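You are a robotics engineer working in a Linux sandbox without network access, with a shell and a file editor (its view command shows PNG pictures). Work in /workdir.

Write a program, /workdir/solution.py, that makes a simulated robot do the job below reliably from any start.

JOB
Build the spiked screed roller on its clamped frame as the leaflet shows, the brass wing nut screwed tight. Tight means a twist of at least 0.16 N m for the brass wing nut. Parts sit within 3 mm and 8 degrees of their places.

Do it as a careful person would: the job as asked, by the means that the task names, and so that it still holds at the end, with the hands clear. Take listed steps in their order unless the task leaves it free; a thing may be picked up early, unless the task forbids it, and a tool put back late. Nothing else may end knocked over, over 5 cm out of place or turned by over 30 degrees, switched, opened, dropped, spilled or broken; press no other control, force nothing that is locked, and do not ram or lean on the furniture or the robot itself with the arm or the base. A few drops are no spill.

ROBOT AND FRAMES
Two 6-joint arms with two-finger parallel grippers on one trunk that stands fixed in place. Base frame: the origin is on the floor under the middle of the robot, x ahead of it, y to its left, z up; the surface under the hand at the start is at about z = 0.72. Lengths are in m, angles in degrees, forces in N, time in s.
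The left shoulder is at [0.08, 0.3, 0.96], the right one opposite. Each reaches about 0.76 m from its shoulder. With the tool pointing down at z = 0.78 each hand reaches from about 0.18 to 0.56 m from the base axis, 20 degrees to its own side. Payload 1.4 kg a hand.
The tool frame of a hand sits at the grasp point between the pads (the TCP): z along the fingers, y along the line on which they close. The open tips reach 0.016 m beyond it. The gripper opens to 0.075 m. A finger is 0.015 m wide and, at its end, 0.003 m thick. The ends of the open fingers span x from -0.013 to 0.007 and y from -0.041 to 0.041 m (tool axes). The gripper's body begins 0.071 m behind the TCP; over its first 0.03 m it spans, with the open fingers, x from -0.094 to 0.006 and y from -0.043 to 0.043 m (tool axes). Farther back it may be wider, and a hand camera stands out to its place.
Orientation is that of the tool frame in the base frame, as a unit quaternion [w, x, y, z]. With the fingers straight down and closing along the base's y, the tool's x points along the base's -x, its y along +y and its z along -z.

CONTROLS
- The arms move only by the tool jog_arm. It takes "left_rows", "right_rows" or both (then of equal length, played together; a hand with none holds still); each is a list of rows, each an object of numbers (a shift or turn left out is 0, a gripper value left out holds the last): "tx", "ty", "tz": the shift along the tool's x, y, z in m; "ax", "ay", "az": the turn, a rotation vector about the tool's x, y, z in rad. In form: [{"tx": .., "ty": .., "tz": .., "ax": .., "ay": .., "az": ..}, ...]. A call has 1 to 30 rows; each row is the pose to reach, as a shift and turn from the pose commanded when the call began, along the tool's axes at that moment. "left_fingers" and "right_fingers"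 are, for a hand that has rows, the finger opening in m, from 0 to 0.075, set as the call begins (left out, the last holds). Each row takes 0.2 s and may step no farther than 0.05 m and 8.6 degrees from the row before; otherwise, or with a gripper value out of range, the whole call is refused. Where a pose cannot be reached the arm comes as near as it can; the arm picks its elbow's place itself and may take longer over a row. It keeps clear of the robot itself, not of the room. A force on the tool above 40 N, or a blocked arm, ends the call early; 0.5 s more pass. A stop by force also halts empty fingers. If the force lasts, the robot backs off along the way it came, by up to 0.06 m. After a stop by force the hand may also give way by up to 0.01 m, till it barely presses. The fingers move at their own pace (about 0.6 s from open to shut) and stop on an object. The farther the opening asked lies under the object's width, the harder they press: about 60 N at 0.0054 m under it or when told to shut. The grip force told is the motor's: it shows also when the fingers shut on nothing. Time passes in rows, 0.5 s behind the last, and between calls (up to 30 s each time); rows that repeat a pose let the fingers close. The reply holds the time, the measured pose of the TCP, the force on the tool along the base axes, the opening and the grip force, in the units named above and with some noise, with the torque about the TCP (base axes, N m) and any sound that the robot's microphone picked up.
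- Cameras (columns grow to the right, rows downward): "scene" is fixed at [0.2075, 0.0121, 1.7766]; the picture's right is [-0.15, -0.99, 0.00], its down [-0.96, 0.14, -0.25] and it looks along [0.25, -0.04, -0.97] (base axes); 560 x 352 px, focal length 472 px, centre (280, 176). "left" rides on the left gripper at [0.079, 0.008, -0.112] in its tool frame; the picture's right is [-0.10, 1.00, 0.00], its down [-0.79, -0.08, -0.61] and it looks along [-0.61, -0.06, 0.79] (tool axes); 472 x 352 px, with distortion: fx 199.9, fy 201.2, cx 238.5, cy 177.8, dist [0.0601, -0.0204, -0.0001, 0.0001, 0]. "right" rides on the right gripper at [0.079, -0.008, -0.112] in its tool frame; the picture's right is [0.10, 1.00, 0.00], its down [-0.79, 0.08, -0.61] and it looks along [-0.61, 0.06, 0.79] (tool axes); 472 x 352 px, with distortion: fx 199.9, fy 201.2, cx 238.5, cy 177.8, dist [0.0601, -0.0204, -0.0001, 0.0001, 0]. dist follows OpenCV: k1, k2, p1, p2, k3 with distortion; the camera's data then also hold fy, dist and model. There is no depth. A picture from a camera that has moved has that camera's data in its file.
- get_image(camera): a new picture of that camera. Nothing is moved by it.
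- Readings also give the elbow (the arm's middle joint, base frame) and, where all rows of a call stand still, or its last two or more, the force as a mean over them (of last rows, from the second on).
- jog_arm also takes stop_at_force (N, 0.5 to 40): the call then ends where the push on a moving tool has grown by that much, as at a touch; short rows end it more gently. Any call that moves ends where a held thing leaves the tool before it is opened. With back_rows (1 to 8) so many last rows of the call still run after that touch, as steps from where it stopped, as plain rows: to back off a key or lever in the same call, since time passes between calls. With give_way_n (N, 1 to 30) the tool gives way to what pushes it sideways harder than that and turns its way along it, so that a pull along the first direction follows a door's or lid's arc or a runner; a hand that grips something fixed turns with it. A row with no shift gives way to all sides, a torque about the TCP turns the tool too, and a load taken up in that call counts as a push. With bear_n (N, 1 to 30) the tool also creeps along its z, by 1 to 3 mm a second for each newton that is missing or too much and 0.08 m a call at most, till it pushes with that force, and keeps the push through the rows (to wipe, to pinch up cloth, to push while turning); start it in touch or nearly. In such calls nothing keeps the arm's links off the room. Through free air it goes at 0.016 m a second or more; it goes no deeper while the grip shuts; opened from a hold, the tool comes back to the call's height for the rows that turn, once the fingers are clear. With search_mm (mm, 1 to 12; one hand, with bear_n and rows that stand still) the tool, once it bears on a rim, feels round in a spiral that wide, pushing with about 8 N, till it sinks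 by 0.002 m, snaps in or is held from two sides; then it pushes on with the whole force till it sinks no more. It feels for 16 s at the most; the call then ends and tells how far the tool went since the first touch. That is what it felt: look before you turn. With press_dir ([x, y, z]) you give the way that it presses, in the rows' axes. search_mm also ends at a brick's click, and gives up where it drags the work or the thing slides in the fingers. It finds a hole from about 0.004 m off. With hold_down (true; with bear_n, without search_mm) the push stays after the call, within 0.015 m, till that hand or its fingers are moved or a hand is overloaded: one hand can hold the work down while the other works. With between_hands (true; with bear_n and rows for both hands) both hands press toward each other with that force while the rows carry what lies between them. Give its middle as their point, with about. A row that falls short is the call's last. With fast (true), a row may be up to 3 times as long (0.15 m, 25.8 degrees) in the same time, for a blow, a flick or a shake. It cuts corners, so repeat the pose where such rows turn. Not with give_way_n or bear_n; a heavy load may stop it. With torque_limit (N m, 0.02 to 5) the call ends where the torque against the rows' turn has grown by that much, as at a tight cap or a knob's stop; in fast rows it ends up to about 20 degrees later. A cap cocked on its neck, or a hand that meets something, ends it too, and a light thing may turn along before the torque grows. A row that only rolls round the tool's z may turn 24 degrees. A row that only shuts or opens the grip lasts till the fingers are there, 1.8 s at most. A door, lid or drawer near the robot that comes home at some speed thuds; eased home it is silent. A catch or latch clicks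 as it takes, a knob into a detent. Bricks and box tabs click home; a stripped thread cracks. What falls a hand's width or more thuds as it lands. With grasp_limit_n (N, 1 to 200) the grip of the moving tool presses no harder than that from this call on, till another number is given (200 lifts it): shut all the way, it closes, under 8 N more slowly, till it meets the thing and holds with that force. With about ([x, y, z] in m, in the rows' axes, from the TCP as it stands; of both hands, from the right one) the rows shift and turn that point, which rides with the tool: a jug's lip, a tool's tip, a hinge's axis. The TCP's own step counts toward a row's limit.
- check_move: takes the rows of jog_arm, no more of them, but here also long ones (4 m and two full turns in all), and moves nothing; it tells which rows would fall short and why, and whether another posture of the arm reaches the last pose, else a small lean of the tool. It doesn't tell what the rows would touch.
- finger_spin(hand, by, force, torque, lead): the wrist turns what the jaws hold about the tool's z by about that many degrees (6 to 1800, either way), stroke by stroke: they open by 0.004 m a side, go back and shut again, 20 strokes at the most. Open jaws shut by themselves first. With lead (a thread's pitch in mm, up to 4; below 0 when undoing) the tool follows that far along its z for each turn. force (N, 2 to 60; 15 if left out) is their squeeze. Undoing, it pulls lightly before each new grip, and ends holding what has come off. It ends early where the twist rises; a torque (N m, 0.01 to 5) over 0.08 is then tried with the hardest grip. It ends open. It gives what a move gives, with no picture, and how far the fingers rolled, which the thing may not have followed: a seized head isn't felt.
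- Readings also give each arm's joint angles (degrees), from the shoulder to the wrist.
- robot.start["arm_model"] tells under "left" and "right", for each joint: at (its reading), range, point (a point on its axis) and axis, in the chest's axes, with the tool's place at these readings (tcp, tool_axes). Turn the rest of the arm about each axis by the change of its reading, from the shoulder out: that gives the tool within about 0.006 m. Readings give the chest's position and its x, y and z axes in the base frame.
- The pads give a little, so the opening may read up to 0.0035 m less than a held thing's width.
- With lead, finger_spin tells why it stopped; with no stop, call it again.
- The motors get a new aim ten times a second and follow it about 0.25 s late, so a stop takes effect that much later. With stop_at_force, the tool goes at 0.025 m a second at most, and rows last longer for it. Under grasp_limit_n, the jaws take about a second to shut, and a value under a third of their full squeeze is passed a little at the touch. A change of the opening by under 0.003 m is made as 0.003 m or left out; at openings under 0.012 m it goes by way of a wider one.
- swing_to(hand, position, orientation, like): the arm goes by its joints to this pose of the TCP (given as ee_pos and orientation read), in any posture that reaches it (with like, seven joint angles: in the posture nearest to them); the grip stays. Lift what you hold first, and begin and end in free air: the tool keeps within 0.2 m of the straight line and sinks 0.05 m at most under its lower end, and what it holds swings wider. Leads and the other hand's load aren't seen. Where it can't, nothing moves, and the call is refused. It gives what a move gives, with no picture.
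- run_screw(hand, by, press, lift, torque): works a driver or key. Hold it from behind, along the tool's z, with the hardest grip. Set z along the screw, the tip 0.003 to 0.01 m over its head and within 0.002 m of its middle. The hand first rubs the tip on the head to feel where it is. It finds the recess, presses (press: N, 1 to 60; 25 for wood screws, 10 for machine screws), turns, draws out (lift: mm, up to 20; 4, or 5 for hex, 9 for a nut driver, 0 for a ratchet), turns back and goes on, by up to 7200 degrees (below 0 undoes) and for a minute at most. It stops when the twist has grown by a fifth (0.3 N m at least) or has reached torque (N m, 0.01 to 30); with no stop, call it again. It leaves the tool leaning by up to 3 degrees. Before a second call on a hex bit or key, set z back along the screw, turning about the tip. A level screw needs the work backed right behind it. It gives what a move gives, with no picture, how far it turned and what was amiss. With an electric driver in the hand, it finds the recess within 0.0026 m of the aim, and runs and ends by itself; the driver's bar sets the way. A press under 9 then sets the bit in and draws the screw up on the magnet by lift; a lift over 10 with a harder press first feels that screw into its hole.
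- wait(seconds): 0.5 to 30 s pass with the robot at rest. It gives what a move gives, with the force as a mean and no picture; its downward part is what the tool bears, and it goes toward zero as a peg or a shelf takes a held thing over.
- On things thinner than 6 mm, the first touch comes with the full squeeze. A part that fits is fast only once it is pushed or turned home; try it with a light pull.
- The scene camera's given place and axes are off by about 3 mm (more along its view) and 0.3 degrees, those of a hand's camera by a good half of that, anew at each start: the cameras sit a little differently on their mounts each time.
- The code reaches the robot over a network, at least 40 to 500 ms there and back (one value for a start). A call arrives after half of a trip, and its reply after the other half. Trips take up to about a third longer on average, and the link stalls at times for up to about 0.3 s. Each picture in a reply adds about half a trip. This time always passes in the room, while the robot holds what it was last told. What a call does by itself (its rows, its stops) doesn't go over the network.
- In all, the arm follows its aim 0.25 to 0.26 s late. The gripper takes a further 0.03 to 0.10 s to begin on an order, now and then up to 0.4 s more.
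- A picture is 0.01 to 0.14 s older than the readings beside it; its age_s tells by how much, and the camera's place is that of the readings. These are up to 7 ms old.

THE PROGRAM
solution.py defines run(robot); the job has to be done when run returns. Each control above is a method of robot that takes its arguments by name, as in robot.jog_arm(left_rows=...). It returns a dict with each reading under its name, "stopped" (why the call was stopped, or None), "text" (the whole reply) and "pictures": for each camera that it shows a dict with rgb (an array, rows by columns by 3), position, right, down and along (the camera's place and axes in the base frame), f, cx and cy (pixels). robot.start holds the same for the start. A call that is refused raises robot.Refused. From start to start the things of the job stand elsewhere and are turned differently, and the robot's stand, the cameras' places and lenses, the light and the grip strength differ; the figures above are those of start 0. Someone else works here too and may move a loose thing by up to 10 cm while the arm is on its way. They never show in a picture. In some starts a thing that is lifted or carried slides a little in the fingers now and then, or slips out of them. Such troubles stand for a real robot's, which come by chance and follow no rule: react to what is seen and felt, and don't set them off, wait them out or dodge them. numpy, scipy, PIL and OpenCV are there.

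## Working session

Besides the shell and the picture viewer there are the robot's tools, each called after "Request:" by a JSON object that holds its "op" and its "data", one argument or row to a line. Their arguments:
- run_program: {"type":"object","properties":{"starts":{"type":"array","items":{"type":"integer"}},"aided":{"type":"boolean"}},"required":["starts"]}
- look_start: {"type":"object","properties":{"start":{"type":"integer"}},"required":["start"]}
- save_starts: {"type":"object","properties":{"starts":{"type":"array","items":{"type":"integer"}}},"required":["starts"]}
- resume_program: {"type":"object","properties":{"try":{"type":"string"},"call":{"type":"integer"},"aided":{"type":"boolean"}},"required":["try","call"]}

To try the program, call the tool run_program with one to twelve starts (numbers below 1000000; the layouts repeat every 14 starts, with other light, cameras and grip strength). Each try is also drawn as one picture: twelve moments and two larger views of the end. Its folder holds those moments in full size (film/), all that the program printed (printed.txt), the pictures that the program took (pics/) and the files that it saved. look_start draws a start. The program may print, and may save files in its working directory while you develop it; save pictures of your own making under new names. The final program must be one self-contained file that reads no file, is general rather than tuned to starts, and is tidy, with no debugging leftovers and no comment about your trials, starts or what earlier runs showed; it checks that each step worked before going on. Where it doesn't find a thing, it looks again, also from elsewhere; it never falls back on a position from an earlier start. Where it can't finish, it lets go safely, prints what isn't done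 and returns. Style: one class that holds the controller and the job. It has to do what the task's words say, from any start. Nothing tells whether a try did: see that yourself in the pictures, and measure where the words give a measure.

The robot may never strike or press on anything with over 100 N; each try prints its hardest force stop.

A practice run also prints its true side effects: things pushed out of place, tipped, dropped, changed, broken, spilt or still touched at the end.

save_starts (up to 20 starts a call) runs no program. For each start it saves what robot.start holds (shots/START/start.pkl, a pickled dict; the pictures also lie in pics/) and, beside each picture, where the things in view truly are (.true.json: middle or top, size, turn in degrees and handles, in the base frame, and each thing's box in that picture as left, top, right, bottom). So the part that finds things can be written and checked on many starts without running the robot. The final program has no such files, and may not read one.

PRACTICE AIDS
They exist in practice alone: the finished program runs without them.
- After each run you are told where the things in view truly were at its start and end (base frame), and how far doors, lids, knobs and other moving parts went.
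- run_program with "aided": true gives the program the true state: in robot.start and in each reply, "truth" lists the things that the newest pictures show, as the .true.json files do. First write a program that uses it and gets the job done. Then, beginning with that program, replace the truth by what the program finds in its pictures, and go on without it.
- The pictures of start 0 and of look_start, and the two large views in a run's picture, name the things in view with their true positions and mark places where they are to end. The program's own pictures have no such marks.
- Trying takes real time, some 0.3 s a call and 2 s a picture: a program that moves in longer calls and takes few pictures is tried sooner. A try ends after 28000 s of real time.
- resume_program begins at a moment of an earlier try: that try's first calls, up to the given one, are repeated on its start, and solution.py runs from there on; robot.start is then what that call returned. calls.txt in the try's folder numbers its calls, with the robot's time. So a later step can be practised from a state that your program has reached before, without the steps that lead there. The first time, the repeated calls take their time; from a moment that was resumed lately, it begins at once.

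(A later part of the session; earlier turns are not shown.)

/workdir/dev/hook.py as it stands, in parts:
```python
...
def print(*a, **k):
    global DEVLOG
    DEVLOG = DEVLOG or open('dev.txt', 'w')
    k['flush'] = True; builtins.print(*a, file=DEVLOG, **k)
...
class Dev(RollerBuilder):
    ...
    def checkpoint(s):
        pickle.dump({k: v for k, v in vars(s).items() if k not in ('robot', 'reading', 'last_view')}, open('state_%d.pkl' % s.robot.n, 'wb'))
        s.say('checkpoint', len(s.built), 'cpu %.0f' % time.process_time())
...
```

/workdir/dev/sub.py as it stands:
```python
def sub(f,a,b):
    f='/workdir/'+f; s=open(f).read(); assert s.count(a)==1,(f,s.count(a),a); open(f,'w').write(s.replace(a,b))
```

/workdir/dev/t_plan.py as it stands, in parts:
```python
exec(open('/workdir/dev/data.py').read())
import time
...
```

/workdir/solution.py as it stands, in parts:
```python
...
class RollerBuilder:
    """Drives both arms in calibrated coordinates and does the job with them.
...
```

```bash
cd /workdir && sed -n 1,300p src/e_job.py
```

```text
    # ------------------------------------------------------------ taking parts

    def forget(self, thing):
        self.loose = [other for other in self.loose if other is not thing]

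    def approach(self, things):
        """Brings a hand to where it can look at one of these things and take it. Gives the grasp.

        After misses it chooses more freely, so as not to repeat them.
        """
        plans = [self.plan_grasps(thing) for thing in things]
        if not any(grasp.cost + self.misses ** 2 < 18 for plan in plans for grasp in plan):
            plans += [self.plan_drags(thing) for thing in things[:2]]
        ranked = [(grasp.cost + rank / 4 + self.chance.uniform(0, self.misses ** 2), grasp) for plan in plans
                  for rank, grasp in enumerate(plan) if rank & (rank + 1) == 0]
        for _, grasp in sorted(ranked, key=lambda entry: entry[0])[:16]:
            self.use(grasp.hand)
            if abs(self.opening(grasp.hand) - grasp.opening) > 0.003:
                self.grip(grasp.hand, grasp.opening)
            if self.travel((grasp.view, grasp.R), then=[(p, grasp.R) for p in (grasp.ready, grasp.p, grasp.p + grasp.onward)]):
                return grasp
        raise RuntimeError("the %s cannot be reached" % things[0].kind)

    def locate(self, grasp):
        """Measures the part with the hand's camera and lets the grasp follow. False if it has to be planned anew."""
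        thing, view = grasp.thing, self.look(self.hand)
        kind, turns = thing.kind, [3 * DEG * Z] * (thing.kind in KEYED or not upright(thing))
        if kind == "nut" and abs(thing.R[2, 2]) < 0.2:
            turns.append(12 * DEG * thing.R[:, 2])
        found = fit([view], SHAPES[kind], thing.p, thing.R, freedom([0.0025 * X, 0.0025 * Y], turns), (2, 1, 0.5), 0.002)
        if found.score < 1.4 * LEAST_SCORE[kind] or kind == "nut":
            allowed = self.open_ground(thing) & (apart(GRID, thing.p) < 0.13)
            other = max(find([view], USUAL[kind], 2, allowed), key=lambda other: other.score, default=found)
            found = other if other.score > 1.1 * found.score else found
        if found.score < LEAST_SCORE[kind]:
            raise RuntimeError("the %s is not where it was" % kind)
        turning, moved = turn_vector(found.R @ thing.R.T), apart(found.p, thing.p)
        turn = spin(2, turning[2])
        grasp.p, grasp.ready, grasp.view = (found.p + turn @ (p - thing.p) for p in (grasp.p, grasp.ready, grasp.view))
        grasp.R, thing.p, thing.R = turn @ grasp.R, found.p, found.R
        return moved < 0.007 and abs(turning[2]) < 12 * DEG and length(turning) < 25 * DEG

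    def pick_up(self, grasp):
        """Takes the part, after a last look from close by. False if it is not there or not felt in the fingers."""
        hand, thing, R = grasp.hand, grasp.thing, grasp.R
        self.glide(hand, [(grasp.ready, R)])
        self.settle(hand, 0.002, 2)
        in_sight = heading(tool_yaw(R)) if tool_tilt(R) < 15 * DEG else Z
        found = fit([self.look(hand)], SHAPES[thing.kind], thing.p, thing.R, freedom([0.0015 * R[:, 1], 0.0015 * in_sight]))
        taken = found.score > 0.7 * LEAST_SCORE[thing.kind]
        if taken:
            self.glide(hand, [(grasp.p + (found.p - thing.p) * [1, 1, 0], R)], 0.01)
            taken, p = length(self.settle(hand)) < 0.005, self.aim[hand][0]
        if taken:
            if grasp.deep:
                self.glide(hand, [strained(hand, (p - 0.003 * Z, R), p + 0.016 * R[:, 2], -Z)])
            missing = p - self.pose(hand)[0]
            width = self.grip(hand, 0, GENTLE_GRIP if grasp.deep else FULL_GRIP)
            taken = max(grasp.width - grasp.leeway, EMPTY) < width < grasp.width + grasp.leeway
        if not taken:
            self.lead[hand] = np.zeros(3)
            self.grip(hand, grasp.opening)
            self.glide(hand, [(grasp.ready, R), (grasp.view, R)], 0.015)
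            return False
        self.forget(thing)
        self.held = self.gripped = Record(kind=thing.kind, p=grasp.held.p + missing @ R * [1, 0, 1], R=grasp.held.R)
        self.glide(hand, [(p + grasp.lift * Z, R)], 0.01)
        self.glide(hand, [(grasp.ready, R), (grasp.view, R)], 0.015)
        return True

    def drag(self, grasp):
        """Presses the closed fingertips onto the part and draws it along the table."""
        hand, R, end = grasp.hand, grasp.R, grasp.p + grasp.onward
        self.glide(hand, [(grasp.ready, R)], 0.015)
        self.settle(hand)
        pressed = [strained(hand, (p, R), p + 0.016 * R[:, 2], -2.5 * Z) for p in (grasp.p, end)]
        self.glide(hand, [(grasp.p, R), *pressed, (end, R)], 0.005)
        grasp.thing.p = grasp.thing.p + grasp.onward
        self.glide(hand, [(p + grasp.onward, R) for p in (grasp.ready, grasp.view)], 0.01)

    def check_grip(self):
        if self.opening(self.hand) < EMPTY:
            raise RuntimeError("the %s has left the fingers" % self.held.kind)

    def measure_held(self, view):
        """Finds how the part sits in the fingers. False if it has slid far from where it was gripped."""
        self.check_grip()
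        kind, (p, R) = self.held.kind, self.pose(self.hand)
        if self.opening(self.hand) < 0.008:
            return kind == "nut"
        part = in_room(self.gripped, p, R)
        twists = [2 * DEG * part.R[:, 2]] * (kind in KEYED)
        found = fit([view], SHAPES[kind], part.p, part.R, freedom([0.001 * R[:, 1], 0.0015 * Z], twists), stiffness=0.01)
        steady = found.score > HELD_SCORE[kind]
        if not steady:
            ways = freedom([0.001 * R[:, 1], 0.005 * R[:, 0], 0.005 * R[:, 2]], [8 * DEG * R[:, 1]] + twists,
                           part.p - p - 0.012 * R[:, 2])
            other = fit([view], SHAPES[kind], part.p, part.R, ways, (3, 1.3, 0.5), 0.01)
            steady = other.score < 1.2 * found.score and found.score > 0.7 * HELD_SCORE[kind]
            found = found if steady else other
        found.kind = kind
        self.held = in_hand(found, p, R)
        return steady

    def let_go(self):
        """Opens the fingers. Gives where the part was let go."""
        hand = self.hand
        part, self.held = in_room(self.held, *self.pose(hand)), None
        self.grip(hand, max(self.opening(hand), 0.01) + LEEWAY)
        return part

    def back_off(self):
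        """Draws the open fingers away from the axle, or up from the table."""
        p, R = self.aim[self.hand]
        at_axle = apart(p, self.frame.p) < 0.04
        self.shift(self.hand, 0.02 * Z - 0.045 * heading(tool_yaw(R)) if at_axle else max(TABLE + 0.08 - p[2], 0) * Z, 0.015)

    def set_down(self, stand_up=False):
        """Puts the held part on a bare spot of the table, turned so that it can be taken well."""
        hand = self.hand
        for spot in self.plan_set_down(hand, self.held, stand_up)[:8]:
            if self.travel((spot.p + 0.06 * Z, spot.R), then=[(spot.p, spot.R)]):
                self.glide(hand, [(spot.p + 0.012 * Z, spot.R)], 0.015)
                self.settle(hand, 0.002, 2)
                if self.follow(hand, [(spot.p, spot.R)], 0.004):
                    self.settle(hand, 0.001, 2)
                self.loose.append(landed(self.let_go()))
                return self.back_off()
        raise RuntimeError("there is no place to put the %s down" % self.held.kind)

    def fetch(self, kind):
        """Gets a part of this kind into a hand, held so that it can go onto the axle."""
        things = [thing for thing in self.loose if thing.kind == kind]
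        for _ in range(14):
            if not things:
                raise RuntimeError("no %s is in sight" % kind)
            grasp = self.approach(things)
            things = [grasp.thing]
            if not self.locate(grasp):
                continue
            if grasp.use == "drag":
                self.drag(grasp)
                continue
            if not self.pick_up(grasp):
                self.misses += 1
                continue
            if grasp.use == "fit":
                return
            if grasp.use == "raise":
                self.measure_held(self.look(self.hand))
            self.set_down(grasp.use == "raise")
            things = self.loose[-1:]
        raise RuntimeError("the %s cannot be taken in a useful way" % kind)

    # ------------------------------------------------------------ fitting parts

    def foot(self):
        """Where the held part's foot is."""
        return in_room(self.held, *self.pose(self.hand)).p

    def holding(self, foot, R, force=(0, 0, 0)):
        """Where to send the tool to have the held part's foot there, pushing with this force (ahead, aside, up)."""
        return strained(self.hand, (foot - R @ self.held.p, R), foot, spin(2, tool_yaw(R)) @ force)

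    def sight_axle(self, view):
        """Where the axle stands, as this view shows it."""
        bare = max(self.seat(), CORE_TOP if "core" in self.built else TIP - 0.04)
        shape = solid([cylinder(0.004, bare - TABLE, AXLE_TIP, 16)])
        across = heading(bearing(self.frame.p - view.p) + np.pi / 2)
        return fit([view], shape, self.frame.p, self.frame.R, freedom([0.0015 * across]), stiffness=0.01).p

    def sight_core(self, view, axle):
        """Corrects the core's turn, which is known from the last part that went on, if the view shows it otherwise."""
        ways = freedom([0.001 * view.R[:, 0], 0.001 * Z], [5 * DEG * Z])
        top = max((fit([view], solid([hexagon(0.02, 0)]), at_height(axle, CORE_TOP), spin(2, self.key_yaw + turn * DEG), ways)
                   for turn in (0, -15, 15, 30)), key=lambda found: found.score)
        if top.score > 0.28 and abs(wrap(bearing(top.R[:, 0]) - self.key_yaw, 60 * DEG)) > 7 * DEG:
            self.key_yaw = bearing(top.R[:, 0])

    def line_up(self, doubtful=False):
        """Holds the part over the axle's tip and measures both by eye. Gives the plan for fitting it, and the axle's place."""
        hand, kind = self.hand, self.held.kind
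        over = at_height(self.frame.p, TIP + 0.015 + 0.4 * RADIUS[kind])
        plan = self.plan_fitting(hand, self.held)
        for _ in range(3):
            if not plan or not self.travel(self.holding(over, plan.R), then=[
                    self.holding(over, leaned(plan.R)), self.holding(at_height(over, plan.lowest), plan.R)]):
                break
            self.settle(hand, 0.0015, 2)
            view = self.look(hand)
            if not self.measure_held(view) and kind != "core":
                raise RuntimeError("the %s has slid in the fingers" % kind)
            axle = self.sight_axle(view)
            if kind == "ring" and doubtful:
                self.sight_core(view, axle)
            before, plan = plan, self.plan_fitting(hand, self.held)
            if plan and length(turn_vector(before.R.T @ plan.R)) < 13 * DEG:
                return plan, axle
        raise RuntimeError("the %s cannot be held over the axle" % kind)

    def sweep(self, mouth, R):
        """Wipes the part, its far edge raised, across `mouth` until its hole hooks on, and rights it."""
        hand, ahead = self.hand, heading(tool_yaw(R))
        start, down = mouth - 0.0035 * ahead, PUSH[self.held.kind]
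        self.glide(hand, [self.holding(at_height(mouth - 0.002 * ahead, self.foot()[2]), leaned(R)),
                          self.holding(start + 0.006 * Z, leaned(R))], 0.008)
        self.settle(hand, 0.001, 2)
        path = [self.holding(start + 0.005 * (1 - s) * Z, leaned(R), (0.25 * s * s * down, 0, -s * s * down))
                for s in np.linspace(0.2, 1, 5)]
        path += [self.holding(start + 0.0075 * s * ahead, leaned(R), ((0.25 + 0.75 * s) * down, 0, -down))
                 for s in np.linspace(0, 1, 14)]
        path += [self.holding(mouth + (0.001 + 0.003 * s) * ahead, leaned(R, s), ((1 + s) * down / 2, 0, s - 1 - down))
                 for s in np.linspace(1, 0, 8)]
        self.glide(hand, path)

    def rock(self, R, pushes, down):
        """Presses the part down where it is while pushing it to these sides in turn. Gives where its foot is then."""
        foot = self.foot()
        self.glide(self.hand, [self.holding(foot, R, (2.5 * ahead, 2.5 * aside, -down)) for ahead, aside in pushes], 0.015)
        return self.foot()

    def slide_on(self, mouth, plan):
        """Works the part down the axle as far as the hand can take it. False if the axle is not felt to hold it."""
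        for _ in range(3):
            if self.foot()[2] > mouth[2] - 0.011:
                self.rock(plan.R, STAR, 3)
        if self.foot()[2] > mouth[2] - 0.006:
            return False
        ends = [self.rock(plan.R, [(0, aside)], 0.5) for aside in (1, -1)]
        if apart(*ends) > 0.011:
            return False
        centre, catches = np.mean(ends, 0), 0
        while catches < 3 and self.foot()[2] > plan.lowest + 0.003:
            before = self.foot()[2]
            goal = at_height(centre, max(before - 0.025, plan.lowest - 0.001))
            self.glide(self.hand, [self.holding(goal, plan.R, (0, 0, -0.5))], 0.006)
            if self.foot()[2] > max((before + goal[2]) / 2, plan.lowest + 0.003):
                self.rock(plan.R, STAR, 3)
            catches = catches + 1 if self.foot()[2] > before - 0.003 else 0
        self.glide(self.hand, [self.holding(at_height(centre, self.foot()[2]), plan.R)])
        return True

    def lift_off(self):
        """Takes the held part straight up until it is clear of the axle."""
        p, R = self.pose(self.hand)
        self.glide(self.hand, [(p, R), (p + max(TIP + 0.025 - self.foot()[2], 0) * Z, R)], 0.008)

    def leave_on(self):
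        """Lets go of the part on the axle and notes how it is turned."""
        part = self.let_go()
        self.back_off()
        if part.kind in KEYED:
            self.key_yaw = bearing(part.R[:, 0])

    def put_on(self):
        """Feels the held part onto the axle, takes it down as far as the hand can go and lets go."""
        kind = self.held.kind
        for tries, (ahead, aside, twist) in enumerate(RETRIES):
            plan, axle = self.line_up(tries + self.misses > 1)
            plan.R = spin(2, twist * DEG * (kind == "ring")) @ plan.R
            mouth = at_height(axle, CORE_TOP if kind == "ring" else TIP) + spin(2, tool_yaw(plan.R)) @ [ahead, aside, 0]
            self.sweep(mouth, plan.R)
            if self.slide_on(mouth, plan):
                return self.leave_on()
            self.lift_off()
        raise RuntimeError("the %s does not go onto the axle" % kind)

    def rake(self, start, R):
        """Rubs the level nut from side to side on the axle's tip while moving it ahead, so that its bore drops on.

        The push to each side is learned from how far the last stroke to that side went.
        """
        hand, axes = self.hand, spin(2, tool_yaw(R))
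        self.glide(hand, [self.holding(at_height(start, self.foot()[2]), R), self.holding(start + 0.006 * Z, R)], 0.008)
        self.settle(hand, 0.001, 2)
        self.glide(hand, [self.holding(start + 0.005 * (1 - s) * Z, R, (0.8 * s * s, 0, -2 * s * s)) for s in np.linspace(0.15, 1, 7)])
        pushes = {side: np.array([0.8, 0.3 * side]) for side in (-1, 1)}
        for way, side in zip(np.linspace(-0.001, 0.008, 22).clip(0), itertools.cycle(pushes)):
            goal = start + axes @ [way, 0.003 * side, 0]
            self.glide(hand, [self.holding(goal, R, (*pushes[side], -2))], 0.006)
            pushes[side] = (pushes[side] + 110 * ((goal - self.foot()) @ axes)[:2]).clip(-1.25, 1.25)
            if self.foot()[2] < start[2] - 0.008:
                break

    def screw_on(self, tip):
        """Turns the nut on the axle's tip while pressing it down. False if a pull then lifts it off."""
        hand, foot = self.hand, self.foot()
        if foot[2] < tip[2] - 0.008 and apart(foot, tip) > 0.007:
            return False
        p, R = self.pose(hand)
        self.glide(hand, [strained(hand, (tip + turn @ (p - tip), turn @ R), tip, -2.5 * Z)
                          for turn in spin(2, -np.linspace(0, FIRST_STROKE, 16))])
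        p, R = self.pose(hand)
        self.glide(hand, [strained(hand, (p, R), tip, 3 * Z)], 0.004)
        if self.pose(hand)[0][2] > p[2] + 0.009:
            return False
        self.glide(hand, [(p, R)], 0.004)
        return True
```

```bash
cd /workdir && sed -n 300,500p src/e_job.py; cat dev/hook.py dev/tail5.py dev/mk.sh dev/brief.sh
```

```text
    def start_nut(self):
        """Gets the held nut onto its thread and lets go. Every try draws it a little farther out of the fingers."""
        for behind in (0.0035, 0.005, 0.007):
            plan, axle = self.line_up()
            tip = at_height(axle, TIP)
            self.rake(tip - behind * heading(tool_yaw(plan.R)), plan.R)
            if self.screw_on(tip):
                self.check_grip()
                return self.leave_on()
            self.lift_off()
        raise RuntimeError("the nut does not take its thread")

    # ------------------------------------------------------------ checking the stack

    def inspect(self, level):
        """Pictures of the axle at this height, each from another place."""
        for aside, above in ((0, 0.05), (30, 0.05), (-30, 0.05), (0, 0.1), (-15, 0.14)):
            yaw = bearing(self.frame.p - SHOULDER[self.hand]) + aside * DEG
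            if self.travel((at_height(self.frame.p - 0.07 * heading(yaw), level + above), tool(yaw, 35 * DEG))):
                yield self.look(self.hand)

    def sight_fitted(self, view, kind, level, turn=0.0):
        """The best fit of this part on the axle, about this height and turned about so far from how it was left."""
        across = heading(bearing(self.frame.p - view.p) + np.pi / 2)
        ways = freedom([0.001 * across, 0.0015 * Z], [4 * DEG * Z] * (kind in KEYED))
        return fit([view], SHAPES[kind], at_height(self.frame.p, level), spin(2, self.key_yaw + turn), ways)

    def shows_seated(self, view, kind, level):
        if kind == "ring":
            levels = TABLE + AXLE_SHOULDER + HEIGHT["disc"] + HEIGHT["ring"] * np.arange(0.5, 10)
            around = self.frame.p + 0.0125 * heading(bearing(view.p - self.frame.p) + np.linspace(-20, 20, 5) * DEG)
            probes = np.array([[at_height(p, z) for p in around] for z in levels])
            blue = blueness(view.rgb)
            shown = sample(blue - np.median(blue), project(view, probes)).mean(1) > 0.4
            return (shown == (np.arange(len(levels)) <= self.built.count("ring"))).all()
        found = self.sight_fitted(view, kind, level)
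        return found.score > SEATED_SCORE[kind] and abs(found.p[2] - level) < 0.004

    def shows_on_axle(self, kind, level):
        """Whether the working hand's camera shows this part on the axle with its foot at this level."""
        return any(self.shows_seated(view, kind, level) for view in self.inspect(level + min(HEIGHT[kind], 0.07)))

    def is_seated(self, kind):
        return self.shows_on_axle(kind, TIP - 0.0025 if kind == "nut" else self.seat())

    # ------------------------------------------------------------ tightening

    def reach_nut(self):
        """Brings a hand up to the nut. Gives the plan for its strokes."""
        top, seat = at_height(self.frame.p, TIP), at_height(self.frame.p, NUT_SEAT)
        for plan in self.plan_turning():
            self.use(plan.hand)
            self.grip(plan.hand, NUT_CLEAR)
            poses = stroke(top, plan.tilt, plan.middle, plan.first)
            p, R = poses[0]
            if self.travel((p - 0.045 * heading(plan.middle) + 0.02 * Z, R), then=poses + stroke(seat, plan.tilt, plan.first, plan.last)):
                self.glide(plan.hand, poses[:1], 0.015)
                return plan
        raise RuntimeError("no hand can turn the nut")

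    def sight_nut(self):
        """Where the nut's foot is and how its wings stand, seen from between the open fingers."""
        view = self.look(self.hand)
        fits = [self.sight_fitted(view, "nut", level, turn * DEG) for level in (TIP - 0.003, NUT_SEAT + 0.001)
                for turn in range(0, 180, 15)]
        found = max(fits, key=lambda found: found.score + 0.1 * (found.R[:, 0] @ heading(self.key_yaw)) ** 2)
        if found.score < SEATED_SCORE["nut"]:
            raise RuntimeError("the nut does not show on the axle")
        return found.p, bearing(found.R[:, 0])

    def twist(self):
        return self.reading[self.hand + "_moment"][2]

    def holds_fast(self, foot, tilt, yaw, idle):
        """Twists the gripped nut on with a firmer grip. True if it withstands more than TWIST."""
        self.grip(self.hand, 0, FIRM_GRIP)
        for turn in np.arange(2, 13, 2) * DEG:
            self.glide(self.hand, stroke(foot, tilt, yaw - turn + DEG, yaw - turn))
            if self.twist() - idle > 1.5 * TWIST:
                return True
        return self.twist() - idle > TWIST

    def tighten(self):
        """Turns the nut by its hub, stroke by stroke, until it holds fast at the foot of its thread.

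        Wings that stand more than WING_PLAY askew to the pads are pushed on by the closing fingers.
        """
        plan = self.reach_nut()
        hand, yaw, fast = plan.hand, plan.middle, False
        foot, self.key_yaw = self.sight_nut()
        for _ in range(60):
            wings = plan.first + WING_REACH - (plan.first + WING_REACH - self.key_yaw) % np.pi
            start = np.clip(wings + 10 * DEG, plan.last, plan.first)
            self.glide(hand, stroke(foot, plan.tilt, yaw, start))
            self.settle(hand, 0.0015, 2)
            idle = self.twist()
            width = self.grip(hand, 0, LIGHT_GRIP)
            if width < 0.008:
                raise RuntimeError("the fingers missed the nut")
            free = self.twist() - idle < TWIST and self.follow(hand, stroke(foot, plan.tilt, start, plan.last), torque_limit=0.45)
            yaw = start + wrap(tool_yaw(self.pose(hand)[1]) - start)
            if not free or self.twist() - idle > 0.7 * TWIST:
                fast = self.holds_fast(foot, plan.tilt, yaw, idle)
                yaw = start + wrap(tool_yaw(self.pose(hand)[1]) - start)
            self.key_yaw = yaw + (np.pi / 2 if width > 0.03 else min(wings - start, WING_PLAY))
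            foot[2] = max(foot[2] - PITCH * (wings - self.key_yaw) / (2 * np.pi), NUT_SEAT - 0.001)
            self.grip(hand, NUT_CLEAR)
            if fast:
                break
        self.back_off()
        if not fast or not self.shows_on_axle("nut", NUT_SEAT):
            raise RuntimeError("the nut is not tight at the foot of its thread")
        self.tight = True

    # ------------------------------------------------------------ the job

    def free_hand(self):
        """Puts down what the working hand holds. False if it holds nothing."""
        hand = self.hand
        if not hand:
            return False
        self.lead[hand] = np.zeros(3)
        if not self.held or self.grip(hand, 0, LIGHT_GRIP) < EMPTY:
            self.held = None
            self.grip(hand, max(self.opening(hand) + LEEWAY, NUT_CLEAR))
        if self.held and apart(self.foot(), self.frame.p) < 0.04:
            self.lift_off()
        else:
            self.back_off()
        self.take_pose(hand)
        if not self.held:
            return False
        self.set_down()
        return True

    def recover(self):
        """After a setback: frees the hand and finds out where the part in question is."""
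        if self.frame is None or self.free_hand():
            return
        if self.released and self.is_seated(ORDER[len(self.built)]):
            self.built.append(ORDER[len(self.built)])
        self.released = False
        if len(self.built) < len(ORDER):
            self.search()

    def add(self, kind):
        self.fetch(kind)
        self.released = True
        self.start_nut() if kind == "nut" else self.put_on()
        if not self.is_seated(kind):
            raise RuntimeError("the %s does not show in its place" % kind)
        self.built.append(kind)
        self.misses, self.released = 0, False

    def step(self):
        if self.frame is None:
            self.get_bearings()
        elif len(self.built) < len(ORDER):
            self.add(ORDER[len(self.built)])
        else:
            self.tighten()

    def build(self):
        """Works through the steps. A step is given up after several setbacks in a row."""
        setbacks = 0
        while not self.tight and setbacks < MOST_SETBACKS:
            try:
                if setbacks:
                    self.recover()
                self.step()
                setbacks = 0
            except (RuntimeError, self.robot.Refused) as trouble:
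                print("Setback:", trouble)
                setbacks, self.misses = setbacks + 1, self.misses + 1
        try:
            self.free_hand()
            self.use(None)
        except (RuntimeError, self.robot.Refused) as trouble:
            print("The hand could not be cleared away:", trouble)
        missing = ["fitting the " + kind for kind in ORDER[len(self.built):]] + ["tightening the nut"]
        print("The roller is built and its nut is tight." if self.tight else "Not done: " + ", ".join(missing))


def run(robot):
    RollerBuilder(robot).build()


# ======== development only
import pickle, time, zlib, sys, os, traceback
np.set_printoptions(precision=1, suppress=True, linewidth=200)
NAME = dict(ring='spike ring', disc='end disc', collar='steel collar', core='six-sided core', nut='brass wing nut')
import builtins
DEVLOG = None
def print(*a, **k):
    global DEVLOG
    DEVLOG = DEVLOG or open('dev.txt', 'w')
    k['flush'] = True; builtins.print(*a, file=DEVLOG, **k)
class Spy:
    def __init__(s, robot):
        s.r = robot; s.start = robot.start; s.Refused = robot.Refused; s.truth = robot.start.get('truth'); s.log = []; s.n = 0; s.last = robot.start; s.pics = 0; s.moves = []
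    def __getattr__(s, name):
        def call(**k):
            s.n += 1
            try: r = getattr(s.r, name)(**k)
            except s.Refused as e: print('  REFUSED', s.n, name, e); raise
            if name == 'get_image':
                s.truth = r.get('truth'); s.pics += 1
            elif 'time_s' in r and name != 'check_move': s.last = r
            if name == 'check_move' and 'every row is in reach' not in r['text']: print('  CHECK', s.n, r['text'][:200])
            if r.get('stopped'): print('  STOP', s.n, name, r['stopped'])
            if r.get('heard'): print('  HEARD', s.n, r['heard'])
            return r
        return call
def pack(view):
    d = {k: v for k, v in vars(view).items() if k in ('camera','read','p','R','opening','focal','middle','lens','q')}
    d['png'] = cv2.imencode('.png', view.rgb)[1]
    return d
_fit = fit
FITS = []
def fit(views, shape, p, R, ways, *a, **k):
    r = _fit(views, shape, p, R, ways, *a, **k); FITS.append((p, R, r)); return r
class Dev(RollerBuilder):
    def say(s, *a): print('[%d %.0fs]' % (s.robot.n, s.robot.last['time_s']), *a, flush=True)
    def look(s, camera):
        v = RollerBuilder.look(s, camera); d = pack(v); d['truth'] = s.robot.truth; d['n'] = s.robot.n; d['tag'] = sys._getframe(1).f_code.co_name
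        d['held'] = s.held and dict(vars(s.held)); d['built'] = list(s.built); d['key_yaw'] = s.key_yaw; d['gripped'] = s.held and dict(vars(s.gripped))
        if camera in HANDS: d['tool'] = s.pose(camera)
        if s.frame is not None: d['frame'] = vars(s.frame)
        s.robot.log.append(d); s.last_view = d; return v
    def follow(s, hand, poses, step=0.03, **o):
        r = RollerBuilder.follow(s, hand, poses, step, **o)
        if r: s.robot.moves.append((s.robot.n, hand, s.command[hand], s.read_pose(hand), s.reading[hand + '_ft_force'], s.reading[hand + '_moment'], s.reading[hand + '_joint angles']))
        return r
    def true(s, kind, near):
        T = [t for t in s.robot.truth or [] if t['name'].endswith(NAME[kind])]
        return min(T, key=lambda t: length(np.array(t['centre']) - near)) if T else None
    def versus(s, thing, R):
        t = s.true(thing.kind, middle_of(thing))
        if not t: return ''
        A = spin(2, tool_yaw(R)); per = dict(ring=60, core=60, nut=180).get(thing.kind)
        return 'vs truth %s tilt %.0f/%s' % ((middle_of(thing) - t['centre']) @ A * 1000, np.arccos(min(thing.R[2, 2], 1)) / DEG, t.get('tilt')) + (' dyaw %.0f' % wrap(bearing(thing.R[:, 0]) / DEG - t.get('yaw', 0), per) if per else '')
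    def approach(s, things):
        g = RollerBuilder.approach(s, things); s.say('approach', g.thing.kind, g.hand, g.use, 'yaw %.0f tilt %.0f cost %.1f' % (tool_yaw(g.R) / DEG, tool_tilt(g.R) / DEG, g.cost), g.thing.p * 1000); return g
    def locate(s, g):
        thing = g.thing; p = thing.p; FITS.clear(); r = None
        try: r = RollerBuilder.locate(s, g); return r
        finally: s.say('locate', r, 'score %.2f/%.2f moved' % (FITS[0][2].score, max(f[2].score for f in FITS)), (thing.p - p) @ spin(2, tool_yaw(s.aim[s.hand][1])) * 1000, s.versus(thing, s.aim[s.hand][1]))
    def pick_up(s, g):
        FITS.clear(); r = None; s.widths = []
        try: r = RollerBuilder.pick_up(s, g); return r
        finally: s.say('picked' if r else 'MISSED', 'close look %.2f' % FITS[0][2].score, (FITS[0][2].p - FITS[0][0]) @ spin(2, tool_yaw(g.R)) * 1000, 'widths', s.widths, 'lead', s.lead[g.hand] * 1000)
    def measure_held(s, view):
        h = s.gripped; FITS.clear(); r = None
        try: r = RollerBuilder.measure_held(s, view); return r
        finally:
            p, R = s.pose(s.hand); A = spin(2, tool_yaw(R))
            s.say('held' if r else 'SLID', ['%.2f' % f[2].score for f in FITS], 'change', (R @ (s.held.p - h.p)) @ A * 1000, turn_vector(s.held.R @ h.R.T) @ R.T @ A / DEG, s.versus(in_room(s.held, p, R), R))
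    def sight_axle(s, view):
        a = RollerBuilder.sight_axle(s, view); A = spin(2, tool_yaw(s.aim[s.hand][1])); s.axle_note = 'axle %.2f at %.1f' % (FITS[-1][2].score, (a - s.frame.p) @ A[:, 1] * 1000); return a
    def sight_core(s, view, axle):
        k = s.key_yaw; RollerBuilder.sight_core(s, view, axle); t = s.true('core', axle)
        if k != s.key_yaw: s.say('CORE YAW changed by %.0f' % (wrap(s.key_yaw - k, 60 * DEG) / DEG), t and wrap(s.key_yaw / DEG - t['yaw'], 60))
    def rel(s): return (s.foot() - s.mouth) @ spin(2, tool_yaw(s.aim[s.hand][1])) * 1000
    def sweep(s, mouth, R):
        s.mouth = mouth; RollerBuilder.sweep(s, mouth, R); s.rocks = []
        s.say('sweep', s.held.kind, s.hand, s.rel(), 'yaw %.0f off %.0f tilt %.0f' % (tool_yaw(R) / DEG, wrap(tool_yaw(R) - bearing(mouth - SHOULDER[s.hand])) / DEG, tool_tilt(R) / DEG), s.axle_note)
    def rock(s, R, pushes, down):
        f = RollerBuilder.rock(s, R, pushes, down); s.rocks.append(('*%.0f' % s.rel()[2]) if len(pushes) > 1 else 't%.1f,%.1f' % tuple(s.rel()[:2])); return f
    def slide_on(s, mouth, plan):
        n = s.robot.n; r = RollerBuilder.slide_on(s, mouth, plan); s.say('slid on' if r else 'NOT ON', *s.rocks, 'to %.4f of %.4f in %d calls' % (s.foot()[2], plan.lowest, s.robot.n - n)); return r
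    def add(s, kind):
        RollerBuilder.add(s, kind); s.checkpoint()
    def search(s):
        RollerBuilder.search(s); s.say('searched', [(t.kind, (t.p[:2] * 1000).round().tolist(), '%.2f' % t.likeness) for t in s.loose])
    def rake(s, start, R):
        n = len(s.robot.moves); RollerBuilder.rake(s, start, R); A = spin(2, tool_yaw(R)); out = []
        for m in s.robot.moves[n:][-23:]:
            p, Q = s.as_true(s.hand, *m[3]); out.append('%.1f,%.1f,%.1f' % tuple((p + Q @ s.held.p - start) @ A * 1000))
        s.say('rake', ' | '.join(out))
    def drag(s, g):
        p = g.thing.p; RollerBuilder.drag(s, g); s.say('DRAGGED', g.thing.kind, g.onward * 1000, 'tilt %.0f slant %.1f' % (np.arccos(-g.R[2, 2]) / DEG, g.R[2, 1]), [((s.as_true(s.hand, *m[3])[0] - g.p) * 1000).round(1).tolist() for m in s.robot.moves[-3:-1]])
    def screw_on(s, tip):
        s.mouth = tip; a = s.rel(); n = len(s.robot.moves); R = s.aim[s.hand][1]; r = RollerBuilder.screw_on(s, tip)
        s.say('screw_on', r, 'raked to', a, 'then', s.rel(), [float((m[3][0][2] * 1000).round(1)) for m in s.robot.moves[n - 1:]], 'off %.0f tilt %.0f' % (wrap(tool_yaw(R) - bearing(tip - SHOULDER[s.hand])) / DEG, tool_tilt(R) / DEG), s.axle_note); return r
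    def sight_nut(s):
        FITS.clear(); p, y = RollerBuilder.sight_nut(s); t = s.true('nut', p); sc = sorted((round(f[2].score, 2), round(wrap(bearing(f[2].R[:, 0]) - y, np.pi) / DEG)) for f in FITS)
        s.say('sight_nut', (p - at_height(s.frame.p, t['centre'][2] - .0105)) * 1000 if t else '', t and wrap(y / DEG - t['yaw'], 180), 'vs key %.0f' % (wrap(y - s.key_yaw, np.pi) / DEG), sc[-1], [x for x in sc if abs(x[1]) > 15][-1]); return p, y
    def holds_fast(s, foot, tilt, yaw, idle):
        m = s.reading[s.hand + '_moment'][2]; r = RollerBuilder.holds_fast(s, foot, tilt, yaw, idle)
        s.say('FAST' if r else 'not fast', 'idle %.2f before %.2f now %.2f turned %.1f w %.4f foot %.4f' % (idle, m, s.reading[s.hand + '_moment'][2], wrap(yaw - tool_yaw(s.pose(s.hand)[1])) / DEG, s.opening(s.hand), foot[2])); return r
    def get_bearings(s):
        RollerBuilder.get_bearings(s); s.checkpoint(); print('frame', s.frame.p * 1000, [(t.kind[:2], round(float(t.likeness), 2)) for t in s.loose])
    def recover(s):
        s.checkpoint(); RollerBuilder.recover(s)
    def shows_seated(s, view, kind, level):
        FITS.clear(); r = RollerBuilder.shows_seated(s, view, kind, level)
        s.say('SEATED' if r else 'NOT SEATED', kind, [('%.2f' % f[2].score, (f[2].p - f[0]) * 1000) for f in FITS], sorted([(t['centre'][2], t['name'][-4:]) for t in s.robot.truth or [] if apart(t['centre'], s.frame.p) < .012])[-2:]); return r
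    def set_down(s, *a):
        RollerBuilder.set_down(s, *a); t = s.loose[-1]; s.say('set down', t.kind, t.p * 1000, 'upright' if upright(t) else 'lying')
    def grip(s, hand, opening, force=FULL_GRIP):
        before = s.reading[hand + '_moment'][2], tool_yaw(s.pose(hand)[1]) / DEG, s.opening(hand)
        w = RollerBuilder.grip(s, hand, opening, force); s.widths = getattr(s, 'widths', [])[-3:] + [w]
        if 'nut' in s.built and os.path.exists('/tmp/verbose'): s.say('  grip %.3f: before Mz %.2f yaw %.0f w %.4f, after Mz %.2f w %.4f' % (opening, *before, s.reading[hand + '_moment'][2], w))
        return w
    def checkpoint(s):
        pickle.dump({k: v for k, v in vars(s).items() if k not in ('robot', 'reading', 'last_view')}, open('state_%d.pkl' % s.robot.n, 'wb'))
        s.say('checkpoint', len(s.built), 'cpu %.0f' % time.process_time())
    def restore(s, path):
        vars(s).update(pickle.load(open(path, 'rb'))); s.key_yaw = vars(s).pop('core_yaw', s.key_yaw); s.robot.n = int(path.split('_')[-1][:-4])
        s.bare_spots = spots_among(s.frame, [Record(p=p) for p in s.bare_spots])
    def dump(s): pickle.dump(s.robot.log, open('log.pkl', 'wb')); pickle.dump(s.robot.moves, open('moves.pkl', 'wb'))
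# drop test: every part is let go once somewhere on its way
class Dropper(Dev):
    dropped = ()
    def follow(s, hand, poses, step=0.03, **o):
        caller = sys._getframe(2).f_code.co_name
        if s.held and caller == 'travel' and len(s.built) not in s.dropped and len(s.built) in DROPS and sys._getframe(3).f_code.co_name == 'line_up':
            s.dropped += (len(s.built),); rng = np.random.default_rng(int(s.frame.p[0] * 1e7) + len(s.built))
            p, R = s.commands(hand, poses, step); k = int(len(p) * rng.choice([0, .2, .5, .8]))
            if k: s.follow(hand, [s.as_true(hand, p[i], R[i]) for i in range(k)], step)
            w = s.opening(hand); s.say('DROP', s.held.kind, s.foot() * 1000); s.grip(hand, w + .004); s.grip(hand, 0); s.take_pose(hand); s.reading['stopped'] = 'dropped'
            return False
        return Dev.follow(s, hand, poses, step, **o)
    def search(s):
        Dev.search(s); kind = ORDER[len(s.built)]; T = {}
        for d in s.robot.log[-29:]:
            for t in d['truth'] or []:
                if t['name'].endswith(NAME[kind]) and (apart(t['centre'], s.frame.p) > .005): T[tuple(t['centre'])] = t['tilt']
        s.say('   truth', kind, T, 'found', [(middle_of(t) * 1000, upright(t), round(float(t.likeness), 1), round(float(t.score), 2)) for t in s.loose if t.kind == kind][-2:])
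DROPS = (0, 1, 2, 7, 10, 11, 12)
def run(robot):
    b = Dropper(Spy(robot))
    if 'STATE' in globals(): b.restore(STATE)
    try: b.build()
    except Exception: print(traceback.format_exc())
    b.dump(); print('END built', len(b.built), 'tight', b.tight, 'cpu %.0f' % time.process_time())
#!/bin/bash
# mk.sh            -> full dev run ; mk.sh RUN N [tail] -> resume build
cd /workdir
if [ -z "$1" ]; then cat src/*.py dev/hook.py dev/tail1.py > solution.py
else (cat src/*.py dev/hook.py; echo "STATE = '/workdir/runs/$1/state_$2.pkl'"; cat dev/${3:-tail2}.py) > solution.py; fi
python -m py_compile solution.py
#!/bin/bash
# brief.sh RUNGLOB... -> only the notable lines
for d in "$@"; do echo "== $d"; grep -E "Setback|STOP|HEARD|REFUSED|MISSED|SLID|NOT |not fast|FAST|screw_on|DROP|   truth|DRAGGED|END|Traceback|Error|searched|CORE YAW|locate False|Not done|could not" $d/dev.txt | cut -c1-${W:-190}; done
```

```bash
cd /workdir && cat dev/sub.py && cat > /tmp/e.py <<'EOF'
import sys; sys.path.insert(0,'/workdir/dev')
from sub import sub
sub('src/e_job.py', '''            except (RuntimeError, self.robot.Refused) as trouble:
                print("Setback:", trouble)''', '''            except Exception as trouble:
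                print("Setback:", trouble)''')
sub('src/e_job.py', '''        except (RuntimeError, self.robot.Refused) as trouble:
            print("The hand could''', '''        except Exception as trouble:
            print("The hand could''')
sub('dev/hook.py', '''    def recover(s):
        s.checkpoint(); RollerBuilder.recover(s)
''', '''    def traced(s, f):
        try: f(s)
        except (RuntimeError, s.robot.Refused): raise
        except Exception: print(traceback.format_exc()); raise
    def recover(s):
        s.checkpoint(); s.traced(RollerBuilder.recover)
    def step(s): s.traced(RollerBuilder.step)
''')
EOF
python /tmp/e.py && cat src/*.py dev/hook.py dev/tail5.py > solution.py && python -m py_compile solution.py
```

```text
def sub(f,a,b):
    f='/workdir/'+f; s=open(f).read(); assert s.count(a)==1,(f,s.count(a),a); open(f,'w').write(s.replace(a,b))
```

Request:
{"op": "run_program", "data": {
  "starts": [28,29],
  "aided": true
}}

```text
start 28: the program ran to its end; ended at 1487 s after 1110 calls; force stops 0; side effects: none; picture: runs/052_start28/film.png
truly, at the start (base frame, m): six-sided core middle [0.508, -0.156, 0.798], turned -96.0 degrees; spike ring middle [0.308, -0.086, 0.728], turned 174.0 degrees; spike ring middle [0.394, -0.1, 0.728], turned -7.0 degrees; spike ring middle [0.439, 0.061, 0.728], turned -27.0 degrees; spike ring middle [0.443, 0.186, 0.728], turned -119.0 degrees; spike ring middle [0.33, 0.232, 0.728], turned 45.0 degrees; spike ring middle [0.539, 0.131, 0.728], turned -2.0 degrees; spike ring middle [0.633, 0.009, 0.728], turned 121.0 degrees; spike ring middle [0.645, 0.155, 0.728], turned -83.0 degrees; end disc middle [0.574, -0.259, 0.726], turned 6.0 degrees; end disc middle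 [0.433, -0.184, 0.726], turned 179.0 degrees; steel collar middle [0.424, -0.308, 0.725], turned -45.0 degrees; brass wing nut middle [0.434, -0.378, 0.728], turned 26.0 degrees; square walnut block middle [0.413, 0.342, 0.73], turned -91.0 degrees; short walnut block middle [0.343, 0.325, 0.73], turned -91.0 degrees; short walnut block middle [0.483, 0.325, 0.73], turned -89.0 degrees
truly, at the end (base frame, m): six-sided core middle [0.462, -0.283, 0.73], turned -8.0 degrees; spike ring middle [0.454, -0.051, 0.782], turned -134.0 degrees; spike ring middle [0.379, -0.103, 0.728], turned -79.0 degrees; spike ring middle [0.361, 0.04, 0.728], turned -79.0 degrees; spike ring middle [0.456, -0.045, 0.798], turned -144.0 degrees; spike ring middle [0.367, 0.235, 0.728], turned 26.0 degrees; spike ring middle [0.539, 0.131, 0.728], turned -2.0 degrees; spike ring middle [0.633, 0.009, 0.728], turned 121.0 degrees; spike ring middle [0.645, 0.155, 0.728], turned -83.0 degrees; end disc middle [0.476, 0.08, 0.726], turned 79.0 degrees; end disc middle [0.458, -0.05, 0.768], turned -169.0 degrees; steel collar middle [0.424, -0.308, 0.725], turned -45.0 degrees; brass wing nut middle [0.434, -0.378, 0.728], turned 26.0 degrees; blue mailer left front ear middle [0.315, -0.593, 0.721], turned to -0.0 degrees (shut 90.0, open 0.0); long walnut block middle [0.343, 0.445, 0.73], turned -90.0 degrees; blue mailer left inner wall middle [0.396, -0.514, 0.721], turned to -0.0 degrees (shut 90.0, open 0.0)
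truly, parts that move: blue mailer left inner wall turns from 90 (shut) to 0 (open) degrees: -0 at the start, -0 to -0 on the way, -0 at the end; blue mailer left front ear turns from 90 (shut) to 0 (open) degrees: -0 at the start, -0 to -0 on the way, -0 at the end; blue mailer left wall top turns from 90 (shut) to 0 (open) degrees: -0 at the start, -0 to -0 on the way, -0 at the end

start 29: the program ran to its end; ended at 2876 s after 1743 calls; force stops 0; side effects: none; picture: runs/052_start29/film.png
truly, at the start (base frame, m): six-sided core middle [0.526, -0.189, 0.798], turned -88.0 degrees; spike ring middle [0.405, 0.155, 0.728], turned -117.0 degrees; spike ring middle [0.293, 0.177, 0.728], turned 63.0 degrees; spike ring middle [0.56, -0.032, 0.728], turned -152.0 degrees; spike ring middle [0.368, -0.032, 0.728], turned 18.0 degrees; spike ring middle [0.478, 0.058, 0.728], turned -106.0 degrees; spike ring middle [0.286, 0.062, 0.728], turned 154.0 degrees; spike ring middle [0.498, -0.273, 0.728], turned 73.0 degrees; spike ring middle [0.542, 0.157, 0.728], turned -94.0 degrees; end disc middle [0.338, -0.38, 0.726], turned 70.0 degrees; end disc middle [0.42, -0.287, 0.726], turned -127.0 degrees; steel collar middle [0.318, -0.147, 0.725], turned 157.0 degrees; brass wing nut middle [0.261, -0.163, 0.728], turned 22.0 degrees; square walnut block middle [0.363, 0.292, 0.73], turned -91.0 degrees; short walnut block middle [0.433, 0.275, 0.73], turned -89.0 degrees; long walnut block middle [0.363, 0.395, 0.73], turned -89.0 degrees
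truly, at the end (base frame, m): six-sided core middle [0.402, -0.189, 0.73], turned -94.0 degrees; spike ring middle [0.405, -0.094, 0.814], turned -151.0 degrees; spike ring middle [0.32, -0.023, 0.728], turned 108.0 degrees; spike ring middle [0.429, 0.019, 0.728], turned -41.0 degrees; spike ring middle [0.403, -0.098, 0.782], turned 47.0 degrees; spike ring middle [0.405, -0.094, 0.798], turned -139.0 degrees; spike ring middle [0.286, 0.062, 0.728], turned 154.0 degrees; spike ring middle [0.403, -0.193, 0.748], turned 65.0 degrees; spike ring middle [0.526, 0.019, 0.728], turned -67.0 degrees; end disc middle [0.42, -0.287, 0.726], turned -127.0 degrees; brass wing nut middle [0.261, -0.163, 0.728], turned 22.0 degrees; long walnut block middle [0.293, 0.395, 0.73], turned -90.0 degrees; blue mailer left front ear middle [0.265, -0.643, 0.721], turned to -0.0 degrees (shut 90.0, open 0.0); blue mailer left inner wall middle [0.346, -0.564, 0.721], turned to -0.0 degrees (shut 90.0, open 0.0); blue mailer left wall top middle [0.346, -0.597, 0.721], turned to -0.0 degrees (shut 90.0, open 0.0); parquet frame middle [0.392, 0.6, 0.736], turned -90.0 degrees
truly, parts that move: blue mailer left inner wall turns from 90 (shut) to 0 (open) degrees: -0 at the start, -0 to -0 on the way, -0 at the end; blue mailer left outer wall turns from 90 (shut) to 0 (open) degrees: -0 at the start, -0 to -0 on the way, -0 at the end; blue mailer left front ear turns from 90 (shut) to 0 (open) degrees: -0 at the start, -0 to -0 on the way, -0 at the end; blue mailer left wall top turns from 90 (shut) to 0 (open) degrees: -0 at the start, -0 to -0 on the way, -0 at the end
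```

```bash
cd /workdir; head -70 runs/052_start28/dev.txt | cut -c1-260
```

```text
[88 75s] checkpoint 0 cpu 30
frame [453.8 -48.3 720. ] [('ri', 6.04), ('ri', 6.0), ('ri', 5.54), ('ri', 5.47), ('ri', 5.36), ('ri', 5.05), ('ri', 4.9), ('ri', 4.62), ('co', 6.49), ('di', 3.67), ('di', 3.12), ('nu', 5.44), ('co', 3.89)]
[91 110s] approach disc right fit yaw -10 tilt 45 cost 3.9 [ 570.7 -255.6  720. ]
[92 110s] locate True score 0.77/0.77 moved [0.7 0.  0. ] vs truth [-3.1  2.8  0. ] tilt 0/0
[98 117s] picked close look 0.79 [-0.  -2.3  0.6] widths [0.0376] lead [0. 0. 0.]
[100 120s] DROP disc [394.7 -87.2 969.8]
  HEARD 101 thud
Setback: a move was stopped: dropped
[102 122s] checkpoint 0 cpu 32
[108 127s] NOT SEATED disc [('-0.02', array([-0.3,  0.4, -2.5]))] []
[111 129s] NOT SEATED disc [('0.03', array([ 1.1, -0.5, -2.5]))] []
[114 132s] NOT SEATED disc [('-0.02', array([-0. ,  0.1, -5.8]))] []
[117 134s] NOT SEATED disc [('0.03', array([ 0. , -0. ,  0.4]))] []
[120 135s] NOT SEATED disc [('0.04', array([ 1.1, -3.1,  0.3]))] []
[203 204s] searched [('ring', [435.0, 62.0], '5.83'), ('ring', [438.0, 187.0], '5.53'), ('ring', [534.0, 133.0], '5.08'), ('ring', [305.0, -85.0], '4.95'), ('ring', [640.0, 157.0], '4.92'), ('ring', [325.0, 233.0], '4.62'), ('ring', [627.0, 11.0], '4.60'), ('r
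[203 204s]    truth disc {(0.397, -0.089, 0.742): 0, (0.433, -0.184, 0.726): 0} found [(array([ 428.5, -181.8,  726. ]), np.True_, 3.7, 0.69), (array([ 481.3, -140.9,  740. ]), np.False_, 1.5, 0.26)]
[206 229s] approach disc right fit yaw 20 tilt 45 cost 3.9 [ 428.5 -181.8  720. ]
[207 229s] locate True score 0.73/0.73 moved [1.1 0.8 0. ] vs truth [-2.4  4.4  0. ] tilt 0/0
[213 236s] picked close look 0.72 [0.  0.9 1. ] widths [0.0381] lead [0. 0. 0.]
[217 239s] held ['0.78'] change [0.  1.4 1.9] [-0. -0.  0.] vs truth [-0.2  5.3  0.9] tilt 0/0
[220 248s] sweep disc right [  1.2  -0.1 -12.5] yaw 31 off -2 tilt 45 axle 0.48 at 1.5
[226 256s] slid on t2.3,3.1 t2.2,-3.6 to 0.8394 of 0.8364 in 6 calls
[231 259s] SEATED disc [('0.61', array([-1.1,  1.6,  0.3]))] [(0.768, 'disc')]
[231 259s] checkpoint 1 cpu 53
[234 263s] approach core right fit yaw 55 tilt 40 cost 0.4 [ 504.  -153.5  734. ]
[235 263s] locate True score 0.56/0.56 moved [0.8 1.3 0. ] vs truth [ 0.5  6.  -0. ] tilt 0/0 dyaw -1
[244 273s] picked close look 0.50 [-0.   0.6  0.6] widths [0.0193] lead [ 0.5 -0.4 -1.4]
[245 273s] DROP core [ 484.1 -177.2  818. ]
  HEARD 246 thud
Setback: a move was stopped: dropped
[247 275s] checkpoint 1 cpu 54
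[253 280s] NOT SEATED core [('-0.16', array([-0.5,  0.7,  1.9]))] [(0.768, 'disc')]
[256 282s] NOT SEATED core [('0.11', array([ 5.6, -2.7, -4.2]))] [(0.768, 'disc')]
[259 284s] NOT SEATED core [('0.03', array([ 0.5, -6.1, -0.1]))] [(0.768, 'disc')]
[262 286s] NOT SEATED core [('-0.07', array([ 0.1, -0.1,  2.3]))] [(0.768, 'disc')]
[265 287s] SEATED core [('0.28', array([ 1.9, -5.4, -1.7]))] [(0.768, 'disc')]
[354 361s] searched [('ring', [438.0, 187.0], '5.59'), ('ring', [534.0, 132.0], '5.50'), ('ring', [305.0, -85.0], '5.44'), ('ring', [434.0, 61.0], '5.08'), ('ring', [639.0, 156.0], '4.81'), ('ring', [325.0, 233.0], '4.72'), ('ring', [627.0, 11.0], '4.66'), ('n
[354 361s]    truth ring {(0.308, -0.086, 0.728): 0, (0.394, -0.1, 0.728): 0, (0.439, 0.061, 0.728): 0, (0.443, 0.186, 0.728): 0, (0.33, 0.232, 0.728): 0, (0.539, 0.131, 0.728): 0, (0.633, 0.009, 0.728): 0, (0.645, 0.155, 0.728): 0} found [(array([325.5, 232.8
[357 396s] approach ring left fit yaw 60 tilt 45 cost 3.2 [325.5 232.8 720. ]
[358 396s] locate True score 0.56/0.56 moved [ 0.8 -0.7  0. ] vs truth [-0.8  3.7  0. ] tilt 0/0 dyaw 0
[365 404s] picked close look 0.41 [ 0.  -0.1  0.2] widths [0.0565] lead [-1.1  1.2 -0.1]
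[367 405s] DROP ring [364.  237.3 831.1]
  HEARD 368 thud
Setback: a move was stopped: dropped
[369 407s] checkpoint 2 cpu 86
[375 413s] NOT SEATED ring [] [(0.768, 'disc')]
[378 415s] NOT SEATED ring [] [(0.768, 'disc')]
[381 418s] NOT SEATED ring [] [(0.768, 'disc')]
[384 420s] NOT SEATED ring [] [(0.768, 'disc')]
[387 421s] NOT SEATED ring [] [(0.768, 'disc')]
[464 486s] searched [('ring', [437.0, 188.0], '5.66'), ('ring', [534.0, 133.0], '5.07'), ('ring', [435.0, 62.0], '5.05'), ('ring', [639.0, 157.0], '4.93'), ('ring', [362.0, 236.0], '4.83'), ('ring', [627.0, 11.0], '4.66'), ('ring', [304.0, -85.0], '4.57'), ('n
[464 486s]    truth ring {(0.308, -0.086, 0.728): 0, (0.394, -0.1, 0.728): 0, (0.439, 0.061, 0.728): 0, (0.443, 0.186, 0.728): 0, (0.367, 0.235, 0.728): 0, (0.539, 0.131, 0.728): 0, (0.633, 0.009, 0.728): 0, (0.645, 0.155, 0.728): 0} found [(array([626.8,  11.
[467 520s] approach ring right fit yaw -30 tilt 45 cost 3.5 [304.3 -85.  720. ]
[468 520s] locate True score 0.51/0.51 moved [2.8 0.1 0. ] vs truth [-0.9 -0.9  0. ] tilt 0/0 dyaw 2
[475 528s] picked close look 0.50 [0.  0.2 0.8] widths [0.0559] lead [-0.6 -0.5 -1.9]
[479 532s] held ['0.53'] change [-0.   0.8  2.1] [-0.  -0.  -1.4] vs truth [-0.3  3.4  0.4] tilt 0/0 dyaw 2
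[482 542s] sweep ring right [ -5.6   1.5 -15.7] yaw 38 off 5 tilt 45 axle 0.49 at 0.5
[484 544s] NOT ON t-1.5,9.2 t-2.6,-7.2 to 0.8806 of 0.8368 in 2 calls
[489 548s] held ['0.54'] change [-0.   0.8  2. ] [ 0. -0. -1.] vs truth [-0.8  3.3 -0.1] tilt 0/0 dyaw 2
[493 558s] sweep ring right [ -6.1   1.7 -15.5] yaw 37 off 4 tilt 45 axle 0.42 at 0.4
[495 560s] NOT ON t-2.7,8.4 t-3.0,-6.4 to 0.8835 of 0.8367 in 2 calls
[500 565s] held ['0.54'] change [0.  0.9 2.1] [ 0.  -0.  -1.1] vs truth [-0.2  3.1  0.6] tilt 0/1 dyaw 2
[503 574s] sweep ring right [ -8.9   3.  -18.7] yaw 43 off 11 tilt 45 axle 0.42 at 0.3
[505 576s] NOT ON t-4.9,9.8 t-6.3,-6.0 to 0.8796 of 0.8368 in 2 calls
[509 580s] held ['0.54'] change [0.  0.9 2. ] [-0.  -0.  -1.5] vs truth [0.4 6.  0.5] tilt 0/0 dyaw 2
[513 590s] sweep ring right [ -3.3   0.  -15.1] yaw 32 off -1 tilt 45 axle 0.44 at 2.4
[515 593s] NOT ON t-0.3,5.2 t-0.2,-8.0 to 0.8795 of 0.8367 in 2 calls
[520 597s] held ['0.53'] change [-0.   0.9  2. ] [ 0.   0.  -1.4] vs truth [-0.9  3.4  0.4] tilt 0/0 dyaw 2
[523 607s] sweep ring right [ -6.3   0.4 -15.6] yaw 38 off 5 tilt 45 axle 0.45 at 0.6
[525 609s] NOT ON t-3.3,5.5 t-3.1,-9.6 to 0.8838 of 0.8367 in 2 calls
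```

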